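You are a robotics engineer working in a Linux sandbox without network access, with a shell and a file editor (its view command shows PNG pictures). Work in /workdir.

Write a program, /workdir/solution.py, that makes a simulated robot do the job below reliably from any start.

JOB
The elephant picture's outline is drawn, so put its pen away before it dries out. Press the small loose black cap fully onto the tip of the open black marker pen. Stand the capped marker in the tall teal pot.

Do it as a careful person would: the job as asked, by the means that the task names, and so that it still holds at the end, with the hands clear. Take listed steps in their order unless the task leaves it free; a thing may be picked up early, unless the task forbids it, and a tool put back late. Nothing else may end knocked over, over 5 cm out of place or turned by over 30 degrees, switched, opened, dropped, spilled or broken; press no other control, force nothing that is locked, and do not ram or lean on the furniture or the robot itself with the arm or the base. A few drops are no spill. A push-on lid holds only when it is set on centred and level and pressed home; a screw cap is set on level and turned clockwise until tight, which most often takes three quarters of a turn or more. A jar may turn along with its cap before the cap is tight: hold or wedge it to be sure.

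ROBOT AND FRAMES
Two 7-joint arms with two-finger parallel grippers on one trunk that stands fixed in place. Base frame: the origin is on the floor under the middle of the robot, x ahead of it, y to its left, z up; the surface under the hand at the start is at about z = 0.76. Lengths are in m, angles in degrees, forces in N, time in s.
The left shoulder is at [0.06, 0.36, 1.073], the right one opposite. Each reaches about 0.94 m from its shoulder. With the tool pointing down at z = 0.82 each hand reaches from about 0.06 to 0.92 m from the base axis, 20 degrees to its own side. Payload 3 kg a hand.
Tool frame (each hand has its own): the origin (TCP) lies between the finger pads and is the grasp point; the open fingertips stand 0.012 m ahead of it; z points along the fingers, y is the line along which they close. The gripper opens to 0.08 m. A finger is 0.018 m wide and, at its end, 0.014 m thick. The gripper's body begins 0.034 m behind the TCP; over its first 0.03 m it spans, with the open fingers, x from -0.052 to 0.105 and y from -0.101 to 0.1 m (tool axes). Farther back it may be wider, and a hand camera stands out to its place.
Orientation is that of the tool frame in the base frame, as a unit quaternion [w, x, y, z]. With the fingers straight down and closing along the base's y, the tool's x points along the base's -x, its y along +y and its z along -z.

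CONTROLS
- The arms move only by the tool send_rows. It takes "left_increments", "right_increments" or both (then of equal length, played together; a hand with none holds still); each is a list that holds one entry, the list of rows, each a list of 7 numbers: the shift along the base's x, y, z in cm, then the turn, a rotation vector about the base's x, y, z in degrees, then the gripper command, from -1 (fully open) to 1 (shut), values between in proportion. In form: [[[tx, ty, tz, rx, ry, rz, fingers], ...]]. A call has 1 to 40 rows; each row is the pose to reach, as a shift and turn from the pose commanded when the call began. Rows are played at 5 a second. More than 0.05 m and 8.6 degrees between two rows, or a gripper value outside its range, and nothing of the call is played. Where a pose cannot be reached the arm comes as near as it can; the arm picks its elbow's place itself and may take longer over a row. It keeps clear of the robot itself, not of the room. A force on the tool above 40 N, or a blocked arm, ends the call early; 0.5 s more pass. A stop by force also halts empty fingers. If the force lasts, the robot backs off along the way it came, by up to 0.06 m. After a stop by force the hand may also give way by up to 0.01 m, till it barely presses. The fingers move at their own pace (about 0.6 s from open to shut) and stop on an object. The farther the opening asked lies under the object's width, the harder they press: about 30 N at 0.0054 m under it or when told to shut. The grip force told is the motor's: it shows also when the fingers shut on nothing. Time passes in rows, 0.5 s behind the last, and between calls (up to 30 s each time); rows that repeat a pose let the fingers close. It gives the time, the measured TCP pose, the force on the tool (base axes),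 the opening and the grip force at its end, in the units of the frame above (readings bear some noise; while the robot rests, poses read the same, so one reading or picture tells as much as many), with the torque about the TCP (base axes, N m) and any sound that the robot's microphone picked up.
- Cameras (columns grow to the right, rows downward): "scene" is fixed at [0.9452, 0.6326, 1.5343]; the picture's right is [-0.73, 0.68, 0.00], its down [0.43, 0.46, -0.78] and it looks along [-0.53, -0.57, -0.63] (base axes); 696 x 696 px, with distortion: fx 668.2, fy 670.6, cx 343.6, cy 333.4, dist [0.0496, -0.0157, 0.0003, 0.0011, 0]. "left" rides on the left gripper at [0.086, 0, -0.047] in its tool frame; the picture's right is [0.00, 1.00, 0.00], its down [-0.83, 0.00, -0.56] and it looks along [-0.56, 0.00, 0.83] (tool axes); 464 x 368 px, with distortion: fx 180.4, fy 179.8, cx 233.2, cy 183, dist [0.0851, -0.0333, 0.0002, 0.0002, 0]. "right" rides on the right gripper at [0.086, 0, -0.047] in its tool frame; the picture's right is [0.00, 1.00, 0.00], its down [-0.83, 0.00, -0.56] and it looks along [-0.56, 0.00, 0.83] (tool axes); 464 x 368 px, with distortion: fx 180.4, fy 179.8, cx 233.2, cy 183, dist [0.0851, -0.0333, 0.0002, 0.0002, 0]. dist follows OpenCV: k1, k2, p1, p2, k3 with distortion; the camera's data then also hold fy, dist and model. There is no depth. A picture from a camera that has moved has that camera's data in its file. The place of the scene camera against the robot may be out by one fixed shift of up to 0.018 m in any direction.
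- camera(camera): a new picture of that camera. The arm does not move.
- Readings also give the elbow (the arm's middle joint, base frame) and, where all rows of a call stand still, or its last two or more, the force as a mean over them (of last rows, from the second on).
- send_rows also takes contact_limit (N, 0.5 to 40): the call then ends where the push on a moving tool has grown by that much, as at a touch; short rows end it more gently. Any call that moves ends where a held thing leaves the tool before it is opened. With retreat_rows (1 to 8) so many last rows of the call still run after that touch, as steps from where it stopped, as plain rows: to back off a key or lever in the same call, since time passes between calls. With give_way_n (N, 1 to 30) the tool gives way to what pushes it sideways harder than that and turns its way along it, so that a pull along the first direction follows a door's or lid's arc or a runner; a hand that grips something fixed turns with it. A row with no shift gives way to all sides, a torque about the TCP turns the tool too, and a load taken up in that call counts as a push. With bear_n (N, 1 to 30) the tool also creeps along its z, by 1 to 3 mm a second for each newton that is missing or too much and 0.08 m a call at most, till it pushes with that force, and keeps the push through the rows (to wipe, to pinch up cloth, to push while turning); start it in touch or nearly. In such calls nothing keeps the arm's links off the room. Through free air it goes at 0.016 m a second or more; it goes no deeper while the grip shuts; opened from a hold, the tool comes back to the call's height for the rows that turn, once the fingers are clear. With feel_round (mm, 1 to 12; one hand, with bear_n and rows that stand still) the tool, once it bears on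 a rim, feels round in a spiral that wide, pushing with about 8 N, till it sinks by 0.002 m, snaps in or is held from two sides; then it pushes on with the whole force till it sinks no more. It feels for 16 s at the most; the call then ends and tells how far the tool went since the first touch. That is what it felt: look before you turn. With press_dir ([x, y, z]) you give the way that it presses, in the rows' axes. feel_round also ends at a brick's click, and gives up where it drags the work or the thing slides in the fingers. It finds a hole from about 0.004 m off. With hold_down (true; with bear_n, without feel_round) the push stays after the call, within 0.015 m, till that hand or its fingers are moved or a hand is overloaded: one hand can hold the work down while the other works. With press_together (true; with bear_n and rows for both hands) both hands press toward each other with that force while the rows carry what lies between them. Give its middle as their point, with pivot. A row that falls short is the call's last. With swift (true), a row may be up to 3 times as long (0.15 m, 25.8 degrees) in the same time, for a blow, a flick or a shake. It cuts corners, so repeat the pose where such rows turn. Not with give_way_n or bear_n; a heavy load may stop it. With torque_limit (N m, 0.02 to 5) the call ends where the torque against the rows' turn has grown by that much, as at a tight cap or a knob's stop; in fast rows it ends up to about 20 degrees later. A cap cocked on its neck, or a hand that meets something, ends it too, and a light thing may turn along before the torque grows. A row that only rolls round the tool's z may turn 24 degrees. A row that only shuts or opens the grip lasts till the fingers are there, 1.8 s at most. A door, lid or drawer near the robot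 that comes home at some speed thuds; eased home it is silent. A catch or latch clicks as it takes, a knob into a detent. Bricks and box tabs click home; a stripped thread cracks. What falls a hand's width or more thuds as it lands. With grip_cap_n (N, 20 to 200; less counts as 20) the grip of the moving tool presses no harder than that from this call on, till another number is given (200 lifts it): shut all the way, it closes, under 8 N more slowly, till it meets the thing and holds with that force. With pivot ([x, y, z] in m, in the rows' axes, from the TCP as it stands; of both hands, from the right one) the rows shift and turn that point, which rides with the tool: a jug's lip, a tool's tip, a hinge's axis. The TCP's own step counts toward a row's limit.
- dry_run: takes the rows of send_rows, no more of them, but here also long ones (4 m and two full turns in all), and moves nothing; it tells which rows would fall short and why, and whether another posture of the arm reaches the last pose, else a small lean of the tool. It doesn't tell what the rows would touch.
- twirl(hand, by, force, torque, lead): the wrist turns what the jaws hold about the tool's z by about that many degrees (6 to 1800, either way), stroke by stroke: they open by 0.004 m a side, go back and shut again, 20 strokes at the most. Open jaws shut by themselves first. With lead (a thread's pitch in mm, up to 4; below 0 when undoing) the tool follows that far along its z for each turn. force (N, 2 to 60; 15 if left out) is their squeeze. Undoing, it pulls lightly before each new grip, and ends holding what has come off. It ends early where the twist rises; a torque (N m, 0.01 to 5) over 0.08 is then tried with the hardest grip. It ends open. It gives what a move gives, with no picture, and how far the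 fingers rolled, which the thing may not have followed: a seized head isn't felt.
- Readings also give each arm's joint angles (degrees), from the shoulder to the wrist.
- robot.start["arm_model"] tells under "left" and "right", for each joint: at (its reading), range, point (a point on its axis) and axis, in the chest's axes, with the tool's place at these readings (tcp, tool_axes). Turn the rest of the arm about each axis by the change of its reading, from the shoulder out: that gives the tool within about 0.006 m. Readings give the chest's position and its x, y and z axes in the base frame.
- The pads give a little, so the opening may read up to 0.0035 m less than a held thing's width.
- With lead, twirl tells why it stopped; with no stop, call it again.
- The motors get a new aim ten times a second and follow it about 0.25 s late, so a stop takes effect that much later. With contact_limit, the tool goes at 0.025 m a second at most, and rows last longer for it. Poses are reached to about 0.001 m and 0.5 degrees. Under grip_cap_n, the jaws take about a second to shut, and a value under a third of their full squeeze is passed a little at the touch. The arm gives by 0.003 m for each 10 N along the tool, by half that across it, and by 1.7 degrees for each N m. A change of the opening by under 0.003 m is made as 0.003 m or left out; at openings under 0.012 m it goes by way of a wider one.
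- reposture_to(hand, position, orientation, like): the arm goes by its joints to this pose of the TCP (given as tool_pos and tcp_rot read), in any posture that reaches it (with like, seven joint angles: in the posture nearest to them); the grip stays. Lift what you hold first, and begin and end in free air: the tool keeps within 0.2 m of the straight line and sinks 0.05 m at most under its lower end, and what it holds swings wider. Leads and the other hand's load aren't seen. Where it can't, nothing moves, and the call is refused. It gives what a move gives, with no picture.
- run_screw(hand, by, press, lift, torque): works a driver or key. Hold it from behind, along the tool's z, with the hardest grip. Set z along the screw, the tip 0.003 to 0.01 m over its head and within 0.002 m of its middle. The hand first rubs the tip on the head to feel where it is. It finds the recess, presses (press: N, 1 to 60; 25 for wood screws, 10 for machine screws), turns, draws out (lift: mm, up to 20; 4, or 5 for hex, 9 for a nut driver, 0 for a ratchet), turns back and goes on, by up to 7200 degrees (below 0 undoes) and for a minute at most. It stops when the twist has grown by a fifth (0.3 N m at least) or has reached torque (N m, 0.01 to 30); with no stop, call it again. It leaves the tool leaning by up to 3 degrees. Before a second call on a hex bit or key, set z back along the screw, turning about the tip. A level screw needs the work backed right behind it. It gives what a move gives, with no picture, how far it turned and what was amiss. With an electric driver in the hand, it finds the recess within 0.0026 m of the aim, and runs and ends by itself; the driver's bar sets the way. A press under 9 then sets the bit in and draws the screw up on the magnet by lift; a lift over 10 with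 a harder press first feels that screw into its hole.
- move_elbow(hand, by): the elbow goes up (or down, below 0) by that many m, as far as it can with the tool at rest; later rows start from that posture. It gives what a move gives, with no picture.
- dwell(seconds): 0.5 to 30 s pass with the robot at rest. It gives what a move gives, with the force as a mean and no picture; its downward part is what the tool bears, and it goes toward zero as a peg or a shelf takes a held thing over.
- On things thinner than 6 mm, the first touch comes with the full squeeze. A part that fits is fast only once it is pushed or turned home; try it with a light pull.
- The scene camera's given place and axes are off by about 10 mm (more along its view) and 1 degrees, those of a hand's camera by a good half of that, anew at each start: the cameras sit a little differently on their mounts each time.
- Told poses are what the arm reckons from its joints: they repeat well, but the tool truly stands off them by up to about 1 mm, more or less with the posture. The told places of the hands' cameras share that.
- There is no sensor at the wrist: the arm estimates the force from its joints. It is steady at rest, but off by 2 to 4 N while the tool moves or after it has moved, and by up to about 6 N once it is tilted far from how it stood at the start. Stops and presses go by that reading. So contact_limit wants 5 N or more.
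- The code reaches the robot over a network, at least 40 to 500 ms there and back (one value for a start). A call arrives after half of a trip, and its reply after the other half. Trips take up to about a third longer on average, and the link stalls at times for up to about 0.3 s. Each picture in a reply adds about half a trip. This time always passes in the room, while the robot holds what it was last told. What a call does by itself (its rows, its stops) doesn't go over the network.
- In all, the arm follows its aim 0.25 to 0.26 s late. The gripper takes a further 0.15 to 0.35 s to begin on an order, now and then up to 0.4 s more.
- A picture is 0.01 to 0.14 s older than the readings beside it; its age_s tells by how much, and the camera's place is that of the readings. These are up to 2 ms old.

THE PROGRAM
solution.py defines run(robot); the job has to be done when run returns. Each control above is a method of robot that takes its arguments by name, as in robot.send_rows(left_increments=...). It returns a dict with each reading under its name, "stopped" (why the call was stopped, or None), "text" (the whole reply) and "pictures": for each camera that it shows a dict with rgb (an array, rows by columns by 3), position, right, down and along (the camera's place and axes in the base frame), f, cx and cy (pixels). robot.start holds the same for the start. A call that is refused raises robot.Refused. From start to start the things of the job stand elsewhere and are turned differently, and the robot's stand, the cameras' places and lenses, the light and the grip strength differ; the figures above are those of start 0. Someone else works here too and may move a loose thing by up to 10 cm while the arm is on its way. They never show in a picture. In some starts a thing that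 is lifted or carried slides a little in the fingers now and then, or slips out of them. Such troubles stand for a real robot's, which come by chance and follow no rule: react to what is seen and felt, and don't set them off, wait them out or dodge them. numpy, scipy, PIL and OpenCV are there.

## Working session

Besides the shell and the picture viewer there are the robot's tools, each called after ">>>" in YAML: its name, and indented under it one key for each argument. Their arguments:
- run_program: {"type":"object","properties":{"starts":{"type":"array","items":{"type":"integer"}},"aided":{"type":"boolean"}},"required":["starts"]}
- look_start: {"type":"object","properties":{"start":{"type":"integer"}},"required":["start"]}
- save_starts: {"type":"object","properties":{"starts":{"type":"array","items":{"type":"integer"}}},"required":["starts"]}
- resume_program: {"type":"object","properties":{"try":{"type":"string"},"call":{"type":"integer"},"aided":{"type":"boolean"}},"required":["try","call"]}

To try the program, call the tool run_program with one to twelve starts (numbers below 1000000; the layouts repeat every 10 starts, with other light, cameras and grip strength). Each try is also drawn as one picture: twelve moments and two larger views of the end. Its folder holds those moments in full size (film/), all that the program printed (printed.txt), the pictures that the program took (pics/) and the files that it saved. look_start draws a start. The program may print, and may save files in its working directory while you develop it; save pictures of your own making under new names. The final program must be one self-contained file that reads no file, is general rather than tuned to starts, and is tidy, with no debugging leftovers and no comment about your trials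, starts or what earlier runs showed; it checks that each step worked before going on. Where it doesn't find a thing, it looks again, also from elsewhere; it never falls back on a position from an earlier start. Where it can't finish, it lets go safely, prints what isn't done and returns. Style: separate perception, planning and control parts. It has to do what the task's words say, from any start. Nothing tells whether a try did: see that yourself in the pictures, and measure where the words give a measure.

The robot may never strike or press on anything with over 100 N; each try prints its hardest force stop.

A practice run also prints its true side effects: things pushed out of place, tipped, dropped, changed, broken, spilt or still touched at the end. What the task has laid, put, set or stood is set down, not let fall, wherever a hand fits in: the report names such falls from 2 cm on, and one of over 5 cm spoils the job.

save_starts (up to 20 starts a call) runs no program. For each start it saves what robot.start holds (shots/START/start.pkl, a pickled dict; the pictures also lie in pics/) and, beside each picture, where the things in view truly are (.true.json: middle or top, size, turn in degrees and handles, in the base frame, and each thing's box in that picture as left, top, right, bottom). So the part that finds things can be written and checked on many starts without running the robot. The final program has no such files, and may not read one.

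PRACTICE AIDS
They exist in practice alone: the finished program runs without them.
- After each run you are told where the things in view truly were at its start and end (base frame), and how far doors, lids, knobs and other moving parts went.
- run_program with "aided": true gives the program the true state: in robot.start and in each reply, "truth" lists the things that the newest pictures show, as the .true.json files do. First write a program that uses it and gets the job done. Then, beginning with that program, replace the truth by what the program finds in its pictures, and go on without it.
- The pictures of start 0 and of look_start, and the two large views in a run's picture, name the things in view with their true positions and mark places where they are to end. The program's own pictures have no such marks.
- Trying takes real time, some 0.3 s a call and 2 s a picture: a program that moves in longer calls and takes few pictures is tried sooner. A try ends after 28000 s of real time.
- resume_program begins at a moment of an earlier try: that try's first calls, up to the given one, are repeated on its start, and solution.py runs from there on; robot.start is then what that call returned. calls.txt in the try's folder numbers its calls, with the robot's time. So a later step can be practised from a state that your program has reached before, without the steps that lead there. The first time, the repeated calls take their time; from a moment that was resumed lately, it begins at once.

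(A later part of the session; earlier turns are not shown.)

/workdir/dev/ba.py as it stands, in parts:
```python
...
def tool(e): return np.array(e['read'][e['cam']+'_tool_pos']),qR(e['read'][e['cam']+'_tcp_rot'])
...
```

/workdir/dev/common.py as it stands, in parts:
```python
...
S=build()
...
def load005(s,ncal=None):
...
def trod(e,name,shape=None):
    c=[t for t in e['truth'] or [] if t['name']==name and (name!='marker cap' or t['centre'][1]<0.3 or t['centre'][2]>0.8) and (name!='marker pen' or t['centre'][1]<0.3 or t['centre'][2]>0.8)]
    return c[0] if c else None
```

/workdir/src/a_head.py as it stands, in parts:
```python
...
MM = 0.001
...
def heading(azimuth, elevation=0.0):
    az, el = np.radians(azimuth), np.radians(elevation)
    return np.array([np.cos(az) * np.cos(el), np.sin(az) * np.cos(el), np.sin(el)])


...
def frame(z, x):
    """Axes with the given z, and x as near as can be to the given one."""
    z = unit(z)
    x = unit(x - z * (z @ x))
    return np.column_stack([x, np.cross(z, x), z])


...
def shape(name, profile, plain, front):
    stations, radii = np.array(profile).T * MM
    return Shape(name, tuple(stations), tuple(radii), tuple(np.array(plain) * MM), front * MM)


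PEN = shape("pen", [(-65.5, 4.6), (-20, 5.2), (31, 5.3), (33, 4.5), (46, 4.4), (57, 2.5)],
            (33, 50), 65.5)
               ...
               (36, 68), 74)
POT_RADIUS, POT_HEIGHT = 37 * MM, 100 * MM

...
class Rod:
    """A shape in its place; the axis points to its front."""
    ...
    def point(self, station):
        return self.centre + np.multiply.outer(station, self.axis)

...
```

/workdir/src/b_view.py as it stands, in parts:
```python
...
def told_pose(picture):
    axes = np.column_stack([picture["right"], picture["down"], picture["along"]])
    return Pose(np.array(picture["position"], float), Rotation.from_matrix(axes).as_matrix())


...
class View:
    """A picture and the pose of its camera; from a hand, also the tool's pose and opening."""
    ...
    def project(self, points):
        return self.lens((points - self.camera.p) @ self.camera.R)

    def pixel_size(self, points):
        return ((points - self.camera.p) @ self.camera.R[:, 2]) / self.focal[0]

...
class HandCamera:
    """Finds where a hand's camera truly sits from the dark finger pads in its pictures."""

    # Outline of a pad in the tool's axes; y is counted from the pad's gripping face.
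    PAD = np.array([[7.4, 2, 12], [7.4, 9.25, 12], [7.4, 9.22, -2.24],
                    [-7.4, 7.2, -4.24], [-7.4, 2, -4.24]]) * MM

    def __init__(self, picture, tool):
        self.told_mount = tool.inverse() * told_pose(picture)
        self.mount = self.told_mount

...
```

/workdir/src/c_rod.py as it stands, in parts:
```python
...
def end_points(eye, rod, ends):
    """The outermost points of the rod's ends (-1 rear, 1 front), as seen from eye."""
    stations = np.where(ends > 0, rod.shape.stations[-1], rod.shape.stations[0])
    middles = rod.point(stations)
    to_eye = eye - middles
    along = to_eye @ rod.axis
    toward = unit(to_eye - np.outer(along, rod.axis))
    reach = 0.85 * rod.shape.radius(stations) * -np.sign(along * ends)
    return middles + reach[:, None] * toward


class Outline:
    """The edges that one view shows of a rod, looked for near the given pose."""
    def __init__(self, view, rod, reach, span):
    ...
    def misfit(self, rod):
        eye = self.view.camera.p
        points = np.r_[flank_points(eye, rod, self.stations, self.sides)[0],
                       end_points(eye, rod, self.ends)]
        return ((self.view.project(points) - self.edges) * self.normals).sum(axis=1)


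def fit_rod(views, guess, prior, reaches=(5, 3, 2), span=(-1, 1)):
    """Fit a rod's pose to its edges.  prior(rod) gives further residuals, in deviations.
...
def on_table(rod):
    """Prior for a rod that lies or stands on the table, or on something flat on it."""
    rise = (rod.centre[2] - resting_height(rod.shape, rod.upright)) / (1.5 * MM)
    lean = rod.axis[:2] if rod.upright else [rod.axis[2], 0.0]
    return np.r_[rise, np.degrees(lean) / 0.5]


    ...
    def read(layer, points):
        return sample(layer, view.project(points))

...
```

```bash
cd /workdir/dev && cat > t4.py <<'EOF'
from common import *
import collections
res=collections.defaultdict(list); E=[]
for s in range(12):
    L,c,st=load005(s)
    V=[e for e in L if e['tag'] in('penhover','pendown')]
    t=trod(V[1],'marker pen'); T=S.Rod(S.PEN,np.array(t['centre']),S.heading(t['yaw']+90)); T.centre[2]=0.7655
    out=[]
    for sub in ([0],[1],[2],[0,1,2]):
        r,q=S.fit_rod([V[i]['view'] for i in sub],T,S.on_table if len(sub)==1 else lambda r:np.zeros(1))
        F=S.frame(S.UP,T.axis); out.append(((r.centre-T.centre)@F*1000,np.degrees(r.axis@F)[1:],np.round(q,2)))
    print(s,'pen',*[f'{a}{q}' for a,b,q in out],out[-1][1])
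    for i in (1,2):
        o=S.Outline(V[i]['view'],r,3,(-1,1)); m=-o.misfit(r); px=np.r_[V[i]['view'].pixel_size(r.point(o.stations)),V[i]['view'].pixel_size(r.point(o.ends*0.06))]*1000
        for k,x in enumerate(np.r_[o.stations*1000,o.ends*100]):
            if o.found[k]: res[i,round(x)].append(m[k]*px[k])
    V=[e for e in L if e['tag'] in('caphover','capdown')]
    if len(V)<3: continue
    P=np.array(trod(L[1],'marker pen')['centre']); t=trod(V[1],'marker cap'); T=S.Rod(S.CAP,np.array(t['centre']),-S.UP); out=[]
    for sub in ([0],[1],[2],[0,1,2]):
        r,q=S.fit_rod([V[i]['view'] for i in sub],T,S.on_table if len(sub)==1 else lambda r:np.r_[0,S.on_table(r)[1:]])
        F=V[0]['view'].tool.R; out.append(((r.centre-T.centre+[0,0.001,0])@F*1000,np.round(q,2)))
    print(s,'   cap',*[f'{a}{q}' for a,q in out])
    for i in (2,):
        o=S.Outline(V[i]['view'],r,3,(-1,1)); m=-o.misfit(r); px=np.r_[V[i]['view'].pixel_size(r.point(o.stations)),V[i]['view'].pixel_size(r.point(o.ends*0.02))]*1000
        for k,x in enumerate(np.r_[o.stations*1000,o.ends*100]):
            if o.found[k]: res[5,round(x)].append(m[k]*px[k])
for i in (1,2,5): print(i,[(k[1],round(float(np.median(v)),2)) for k,v in sorted(res.items()) if k[0]==i])
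EOF
python3 t4.py
```

```text
0 pen [-0.64  0.44 -0.59][0.79] [-3.12  0.85 -3.  ][0.78] [-1.74  0.8  -2.56][0.56] [-4.81  0.54 -7.62][0.77 0.8  0.76] [-0.51 -1.79]
0    cap [-0.14 -0.59  0.01][1.] [-0.01 -0.61  0.88][1.] [-0.77 -0.49  1.65][1.] [-0.78 -0.52  1.7 ][1. 1. 1.]
1 pen [-0.87  0.27 -0.25][0.78] [ 0.2   0.87 -0.86][0.66] [ 0.36  1.2  -1.73][0.48] [-3.19  0.69 -5.89][0.79 0.72 0.64] [-0.64 -3.09]
1    cap [-1.27 -0.64  0.05][1.] [-0.65 -0.29  0.29][1.] [-1.28 -0.37  1.36][1.] [-1.73 -0.41  1.64][1. 1. 1.]
2 pen [-2.32  0.   -1.71][0.86] [ 0.71  0.01 -0.39][0.75] [-4.53 -0.16 -3.34][0.48] [-2.56 -0.16 -5.25][0.85 0.79 0.7 ] [-0.5  -1.99]
2    cap [ 1.31  0.42 -0.09][1.] [0.98 0.4  0.4 ][1.] [0.44 0.41 1.65][1.] [-0.02  0.41  1.92][1. 1. 1.]
3 pen [-2.2   0.11 -1.67][0.75] [-0.63  0.09 -1.96][0.73] [-4.54  0.27 -2.4 ][0.5] [-2.61 -0.   -6.29][0.72 0.75 0.65] [-0.3  -2.17]
3    cap [-0.77  0.97 -0.09][1.] [-0.08  0.73  0.43][1.] [-0.66  0.65  1.65][1.] [-1.14  0.69  1.87][1. 1. 1.]
4 pen [-1.75  0.43 -2.19][0.78] [-1.83  0.77 -3.7 ][0.73] [-4.36  1.25 -5.73][0.7] [-1.76  0.84 -5.15][0.74 0.79 0.68] [-0.18 -0.98]
4    cap [ 0.43 -0.58 -0.02][1.] [ 0.45 -0.11  0.07][1.] [0.5  0.12 0.73][1.] [-0.15 -0.05  1.  ][1. 1. 1.]
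5 pen [-1.71 -0.72 -1.89][0.8] [-0.39 -0.25 -2.75][0.72] [49.96 -1.16 -1.95][0.21] [-1.66 -0.53 -7.35][0.81 0.75 0.64] [-0.14 -2.49]
5    cap [-1.87 -0.34 -0.12][1.] [-0.99 -0.03  0.33][1.] [-1.4  -0.08  1.62][1.] [-2.04 -0.1   1.83][1. 1. 1.]
6 pen [-1.23  0.22 -0.86][0.84] [-1.89  0.39 -3.04][0.8] [-4.51  0.21 -4.06][0.67] [-1.87  0.24 -7.12][0.81 0.8  0.72] [-0.01 -3.32]
6    cap [-0.74  0.16 -0.13][1.] [-0.35  0.27 -0.03][1.] [0.33 0.26 1.03][0.98] [-1.64  0.21  2.56][1. 1. 1.]
7 pen [-1.93  0.95 -1.95][0.83] [-2.07  1.17 -1.72][0.88] [48.91  0.16 -2.34][0.25] [-1.98  1.11 -7.15][0.83 0.88 0.76] [-0.58 -2.47]
7    cap [-1.14 -1.11 -0.13][1.] [-0.1  -1.04  0.39][0.92] [ 0.81 -0.5   0.32][0.9] [-1.16 -0.69  1.9 ][0.92 0.88 0.9 ]
8 pen [ 0.17  0.01 -0.67][0.77] [-0.99 -0.35 -2.22][0.8] [-4.15 -0.41 -3.16][0.6] [-2.22 -0.44 -5.56][0.77 0.78 0.64] [-1.14 -2.46]
8    cap [ 0.48  0.98 -0.12][1.] [ 1.2   0.5  -0.12][1.] [0.44 0.75 1.38][1.] [0.03 0.75 1.59][1. 1. 1.]
9 pen [ 0.51 -0.44 -0.62][0.84] [-2.19 -0.22 -3.  ][0.76] [-9.69  0.1  -4.05][0.61] [-1.6   0.   -7.19][0.85 0.8  0.69] [-0.28 -4.62]
9    cap [ 0.34  0.47 -0.09][1.] [0.58 0.46 0.18][1.] [0.31 0.46 1.6 ][1.] [-0.48  0.44  2.02][1. 1. 1.]
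10 pen [-1.18  0.03 -1.19][0.79] [-2.58 -0.25 -3.2 ][0.83] [-9.81 -0.54 -4.73][0.65] [-2.47 -0.34 -6.32][0.78 0.81 0.68] [-0.32 -3.22]
10    cap [ 0.24  0.04 -0.12][1.] [0.55 0.19 0.06][1.] [-0.08  0.07  1.44][0.92] [-0.53  0.05  1.67][1.   1.   0.92]
11 pen [-1.8   0.62 -1.25][0.68] [-2.2   0.75 -3.11][0.69] [-4.38  0.72 -3.64][0.65] [-2.33  0.64 -6.74][0.68 0.72 0.72] [-0.43 -3.06]
11    cap [ 0.51  0.47 -0.13][1.] [ 1.27  0.42 -0.29][1.] [0.34 0.58 0.84][1.] [0.22 0.51 0.91][1. 1. 1.]
1 [(-100, -0.11), (-62, 0.06), (-60, 0.41), (-58, 0.34), (-56, 0.29), (-54, 0.23), (-52, 0.24), (-50, 0.21), (-48, 0.16), (-46, -0.13), (-44, -0.25), (-42, -0.12), (-40, -0.11), (-38, -0.04), (-36, -0.03), (-34, -0.04), (-32, -0.07), (-30, -0.1), (-28, -0.15), (-26, -0.19), (-24, -0.19), (-22, -0.16), (-20, -0.2), (-18, -0.23), (-16, -0.22), (-14, -0.09), (-12, -0.21), (-10, -0.2), (-8, -0.23), (-6, -0.12), (-4, -0.16), (-2, -0.22), (0, -0.15), (2, -0.14), (4, -0.12), (6, -0.17), (8, -0.12), (10, -0.14), (12, -0.15), (14, -0.14), (16, -0.11), (18, -0.11), (20, -0.11), (22, -0.18), (24, -0.4), (26, -0.29), (28, -0.13), (30, -0.01), (32, -0.33), (34, -0.06), (36, -0.06), (38, -0.01), (40, 0.01), (42, 0.04), (44, 0.06), (46, 0.08), (48, 0.16), (50, 0.11), (52, 0.15), (54, 0.09), (100, -0.02)]
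2 [(-100, 0.24), (-62, 0.22), (-60, 0.24), (-58, 0.14), (-56, 0.06), (-54, -0.09), (-52, -0.2), (-50, -0.27), (-48, -0.33), (-46, -0.44), (-44, -0.45), (-42, -0.49), (-40, -0.56), (-38, -0.65), (-36, -0.68), (-34, -0.7), (-32, -0.73), (-30, -0.78), (-28, -0.72), (-26, -0.75), (-24, -0.78), (-22, -0.81), (-20, -0.83), (-18, -0.9), (-16, -0.96), (-14, -0.95), (-12, -1.0), (-10, -0.93), (-8, -0.88), (-6, -0.84), (-4, -0.81), (-2, -0.82), (0, -0.81), (2, -0.54), (4, -0.41), (6, -0.03), (8, 0.12), (10, 0.18), (12, 0.19), (14, 0.15), (16, 0.02), (18, -0.14), (20, -0.03), (22, 0.03), (24, -0.02), (26, 0.39), (28, 0.36), (30, -0.54), (32, -0.61), (34, 0.04), (36, 0.08), (38, 0.19), (40, 0.19), (42, 0.19), (44, -0.11), (46, -0.4), (48, -0.45), (50, -0.45), (52, -0.48), (54, -0.68), (100, -0.02)]
5 [(-100, -0.01), (-18, 0.18), (-16, 0.23), (-14, 0.19), (-12, 0.18), (-10, 0.17), (-8, 0.14), (-6, 0.14), (-4, 0.14), (-2, 0.11), (0, 0.08), (2, 0.03), (4, -0.05), (6, -0.13), (8, -0.2), (10, -0.27), (12, -0.35), (14, -0.45), (16, -0.47), (18, -0.49), (100, 0.03)]
```

```bash
cd /workdir/dev && cat > t5.py <<'EOF'
from common import *
rows=[]
for s,tag,k in ((0,'penheld',0),(6,'penheld',0),(6,'penhover',1),(1,'penhover',1),(9,'pendown',0)):
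    L,c,st=load005(s)
    e=[e for e in L if e['tag']==tag][k]; t=trod(e,'marker pen'); C=np.array(t['centre']); C[2]=0.7655; a=S.heading(t['yaw']+90); b=np.cross(S.UP,a)
    u=np.arange(-75,75,0.1)/1000; v=np.arange(-10,10,0.1)/1000
    P=C+u[None,:,None]*a+v[:,None,None]*b; px=e['view'].project(P).astype(np.float32)
    im=cv2.remap(e['pic']['rgb'],px[...,0],px[...,1],cv2.INTER_CUBIC); im=(255*(im/255)**0.7).astype(np.uint8)
    for x in range(-70,71,10): cv2.line(im,((x+75)*10,0),((x+75)*10,25),(255,0,0)); cv2.putText(im,str(x),((x+75)*10+2,14),0,0.45,(255,0,0))
    for y in (-5,5): im[(y+10)*10,::8]=(0,255,0)
    rows.append(im)
cv2.imwrite('/tmp/m.png',np.vstack(rows)[...,::-1])
print(t)
EOF
python3 t5.py
```

```text
{'name': 'marker pen', 'centre': [0.793, -0.18, 0.765], 'size': [0.011, 0.011, 0.131], 'yaw': 75.0, 'tilt': 90, 'foot_top_z': [0.759, 0.772]}
```

View /tmp/m.png

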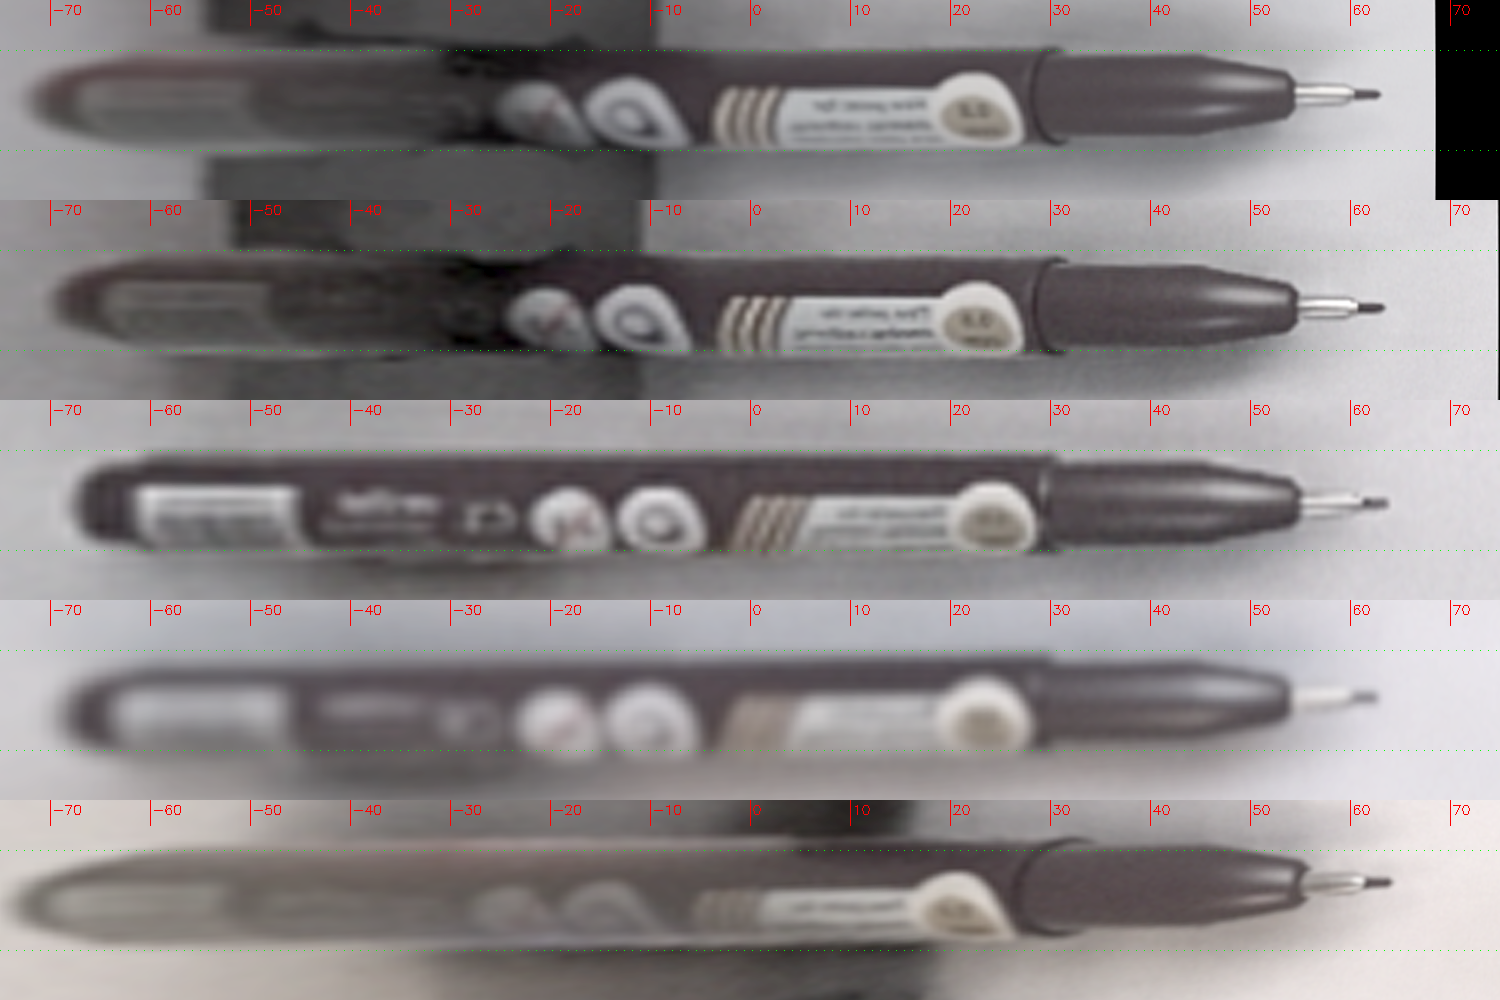

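```bash
cd /workdir && python3 - <<'EOF'
import re
p='src/a_head.py'; s=open(p).read()
a=s.index('PEN = shape('); b=s.index('POT_RADIUS,')
s=s[:a]+'''BARREL = [(-65.5, 3.8), (-60, 4.7), (31.5, 4.75)]
PEN = shape("pen", BARREL + [(32.5, 4.0), (46.5, 4.0), (56.5, 2.3)], (34, 50), 65.5)
CAP = shape("cap", [(-21, 5.3), (21, 5.3)], (-16, 16), 21)
MARKER = shape("capped marker", BARREL + [(32.5, 5.3), (74, 5.3)], (36, 68), 74)
'''+s[b:]
open(p,'w').write(s)
EOF
cd dev && cat > t4.py <<'EOF'
from common import *
import collections
dx,dz=map(float,sys.argv[1:3]); S.HandCamera.PAD=S.HandCamera.PAD+np.array([dx,0,dz])/1000
res=collections.defaultdict(list); EP=[];EC=[];EP1=[];EC1=[]
for s in range(12):
    L,c,st=load005(s,('survey',))
    V=[e for e in L if e['tag'] in('penhover','pendown')]
    t=trod(V[1],'marker pen'); T=S.Rod(S.PEN,np.array(t['centre']),S.heading(t['yaw']+90)); T.centre[2]=0.765
    r,q=S.fit_rod([e['view'] for e in V],T,lambda r:np.zeros(1)); F=S.frame(S.UP,T.axis); EP.append(np.r_[(r.centre-T.centre)@F*1000,np.degrees(r.axis@F)[1:],q])
    r1,q=S.fit_rod([V[1]['view']],T,S.on_table); EP1.append(np.r_[(r1.centre-T.centre)@F*1000,np.degrees(r1.axis@F)[1:],q])
    for i in (1,2):
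        o=S.Outline(V[i]['view'],r,3,(-1,1)); m=-o.misfit(r); px=np.r_[V[i]['view'].pixel_size(r.point(o.stations)),V[i]['view'].pixel_size(r.point(o.ends*0.06))]*1000
        for k,x in enumerate(np.r_[o.stations*1000,o.ends*100]):
            if o.found[k] and (k>=len(o.sides) or o.sides[k]*1>0 or x>33): res[i,round(x/4)*4].append(m[k]*px[k])
    V=[e for e in L if e['tag'] in('caphover','capdown')]
    t=trod(V[1],'marker cap'); T=S.Rod(S.CAP,np.array(t['centre'])-[0,0.001,0],-S.UP)
    r,q=S.fit_rod([e['view'] for e in V],T,lambda r:np.r_[0,S.on_table(r)[1:]]); F=V[0]['view'].tool.R; EC.append(np.r_[(r.centre-T.centre)@F*1000,q])
    r1,q=S.fit_rod([V[2]['view']],T,S.on_table); EC1.append(np.r_[(r1.centre-T.centre)@F*1000,q])
    for i in (2,):
        o=S.Outline(V[i]['view'],r,3,(-1,1)); m=-o.misfit(r); px=np.r_[V[i]['view'].pixel_size(r.point(o.stations)),V[i]['view'].pixel_size(r.point(o.ends*0.02))]*1000
        for k,x in enumerate(np.r_[o.stations*1000,o.ends*100]):
            if o.found[k]: res[5,round(x/4)*4].append(m[k]*px[k])
for n,E in (('pen',EP),('pen1',EP1),('cap',EC),('cap1',EC1)): print(n,np.mean(E,0),np.std(E,0))
for i in (1,2,5): print(i,[(k[1],round(float(np.median(v)),2)) for k,v in sorted(res.items()) if k[0]==i])
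EOF
python3 t4.py 0 0; python3 t4.py 1.5 -1.6
```

```text
pen [-1.65  0.02 -1.45 -0.42  0.29  0.78  0.79  0.75] [0.51 0.48 1.11 0.28 1.27 0.04 0.05 0.07]
pen1 [-0.74  0.05 -0.55 -0.41  0.11  0.8 ] [0.82 0.52 0.58 0.28 0.13 0.05]
cap [0.11 0.04 1.14 1.   1.   0.98] [0.78 0.46 0.79 0.   0.   0.04]
cap1 [1.18 0.06 0.52 0.99] [0.8  0.45 0.58 0.01]
1 [(-100, -0.11), (-64, -0.07), (-60, 0.07), (-56, 0.08), (-52, 0.06), (-48, 0.0), (-44, -0.04), (-40, 0.03), (-36, 0.04), (-32, 0.05), (-28, 0.02), (-24, 0.01), (-20, 0.01), (-16, -0.02), (-12, -0.01), (-8, -0.02), (-4, 0.01), (0, -0.02), (4, 0.02), (8, 0.01), (12, 0.02), (16, 0.01), (20, 0.02), (24, 0.05), (28, 0.05), (32, 0.1), (36, 0.16), (40, 0.16), (44, 0.2), (48, 0.14), (52, 0.11), (100, -0.07)]
2 [(-100, 0.23), (-64, 0.35), (-60, 0.13), (-56, 0.0), (-52, -0.15), (-48, -0.41), (-44, -0.64), (-40, -0.73), (-36, -0.67), (-32, -0.76), (-28, -0.76), (-24, -0.6), (-20, -0.64), (-16, -0.64), (-12, -0.65), (-8, -0.73), (-4, -0.71), (0, -0.7), (4, -0.65), (8, -0.33), (12, 0.3), (16, 0.23), (20, 0.1), (24, 0.05), (28, 0.06), (32, 0.49), (36, 0.15), (40, 0.09), (44, 0.04), (48, 0.1), (52, 0.16), (100, 0.02)]
5 [(-100, -0.05), (-20, 0.05), (-16, 0.12), (-12, 0.14), (-8, 0.17), (-4, 0.19), (0, 0.21), (4, 0.17), (8, 0.06), (12, -0.05), (16, -0.09), (20, -0.09), (100, -0.0)]
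pen [-0.31  0.02  0.52 -0.44  0.7   0.78  0.8   0.74] [0.42 0.47 1.04 0.29 1.   0.04 0.05 0.08]
pen1 [-0.38  0.04 -0.15 -0.4   0.16  0.79] [0.41 0.53 0.26 0.28 0.03 0.05]
cap [ 1.49  0.04 -0.17  1.    1.    0.99] [0.76 0.46 0.42 0.   0.01 0.03]
cap1 [ 1.94  0.06 -0.33  1.  ] [0.65 0.43 0.39 0.  ]
1 [(-100, -0.15), (-64, -0.1), (-60, 0.07), (-56, 0.1), (-52, 0.08), (-48, 0.04), (-44, -0.03), (-40, 0.03), (-36, 0.05), (-32, 0.05), (-28, 0.01), (-24, 0.01), (-20, 0.0), (-16, -0.02), (-12, -0.04), (-8, -0.0), (-4, 0.0), (0, -0.02), (4, 0.02), (8, 0.01), (12, -0.01), (16, 0.01), (20, 0.01), (24, -0.01), (28, 0.03), (32, 0.09), (36, 0.14), (40, 0.16), (44, 0.19), (48, 0.15), (52, 0.11), (100, -0.05)]
2 [(-100, 0.23), (-64, 0.35), (-60, 0.13), (-56, 0.0), (-52, -0.14), (-48, -0.4), (-44, -0.64), (-40, -0.73), (-36, -0.65), (-32, -0.76), (-28, -0.76), (-24, -0.61), (-20, -0.62), (-16, -0.63), (-12, -0.65), (-8, -0.73), (-4, -0.71), (0, -0.77), (4, -0.69), (8, -0.74), (12, 0.18), (16, 0.2), (20, 0.1), (24, 0.04), (28, -0.02), (32, 0.54), (36, 0.08), (40, -0.0), (44, 0.03), (48, 0.13), (52, 0.2), (100, 0.01)]
5 [(-100, -0.04), (-20, 0.06), (-16, 0.14), (-12, 0.15), (-8, 0.18), (-4, 0.2), (0, 0.22), (4, 0.17), (8, 0.06), (12, -0.05), (16, -0.09), (20, -0.09), (100, 0.01)]
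```

```bash
cd /workdir && python3 - <<'EOF'
p='src/a_head.py'; s=open(p).read()
a=s.index('BARREL = '); b=s.index('POT_RADIUS,')
s=s[:a]+'''BARREL = [(-65.5, 3.2), (-63, 4.3), (-60, 4.75), (31.5, 4.75)]
PEN = shape("pen", BARREL + [(32.5, 4.1), (46.5, 4.1), (55.5, 2.6), (56.5, 2.0)], (34, 50), 65.5)
CAP = shape("cap", [(-21, 3.2), (-19, 5.4), (0, 5.5), (21, 5.2)], (-16, 16), 21)
MARKER = shape("capped marker", BARREL + [(32.5, 5.2), (72, 5.4), (74, 3.2)], (36, 68), 74)
'''+s[b:]
open(p,'w').write(s)
p='src/b_view.py'; s=open(p).read()
a=s.index('    PAD = '); b=s.index('    def __init__(self, picture, tool)')
s=s[:a]+'''    PAD = np.array([[9, 2, 10.7], [9, 9.25, 10.7], [9, 9.22, -3.54],
                    [-5.8, 7.2, -5.54], [-5.8, 2, -5.54]]) * MM

'''+s[b:]
open(p,'w').write(s)
p='src/c_rod.py'; s=open(p).read()
s=s.replace("reach = 0.85 * rod.shape","reach = rod.shape")
open(p,'w').write(s)
EOF
cd dev; python3 t4.py 0 0 | head -4; cat > t6.py <<'EOF'
from common import *
T=[]
for s in range(12):
    L,c,st=load005(s,('survey',)); t=[trod(e,'brush pot') for e in L if e['truth']]; C=np.array([x for x in t if x][0]['centre']); C[2]=0.86
    V=[S.View(st['pictures']['scene'],S.told_pose(st['pictures']['scene'])),L[0]['view']]+[e['view'] for e in L if e['tag'] in('pothover','inpot')][:3]
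    for v in V[:2]+(V[2:] if s in(0,3,9,10) else []):
        u=np.arange(-60,60,0.8)/1000; x,y=np.meshgrid(u,u); px=v.project(np.stack([C[0]+x,C[1]+y,x*0+C[2]],-1)).astype(np.float32)
        im=cv2.remap(v.rgb,px[...,0],px[...,1],cv2.INTER_LINEAR); l=np.log(im+10); te=(l[...,1]+l[...,2])/2-l[...,0]
        T.append(np.vstack([im,np.repeat(np.clip(128+te*400,0,255)[...,None],3,2)]))
while len(T)%12: T.append(T[0]*0)
cv2.imwrite('/tmp/m.png',np.vstack([np.hstack(T[i:i+12]) for i in range(0,len(T),12)])[...,::-1])
EOF
python3 t6.py
```

```text
pen [-0.24  0.04 -0.03 -0.42  0.53  0.78  0.79  0.74] [0.43 0.47 1.13 0.28 1.21 0.04 0.05 0.08]
pen1 [-0.28  0.06 -0.42 -0.4   0.14  0.79] [0.41 0.53 0.28 0.27 0.02 0.05]
cap [ 0.99  0.05 -0.09  0.99  1.    1.  ] [0.72 0.45 0.42 0.01 0.01 0.  ]
cap1 [ 1.38  0.07 -0.25  1.  ] [0.66 0.42 0.4  0.  ][ WARN:0@9.393] global loadsave.cpp:1063 imwrite_ Unsupported depth image for selected encoder is fallbacked to CV_8U.
```

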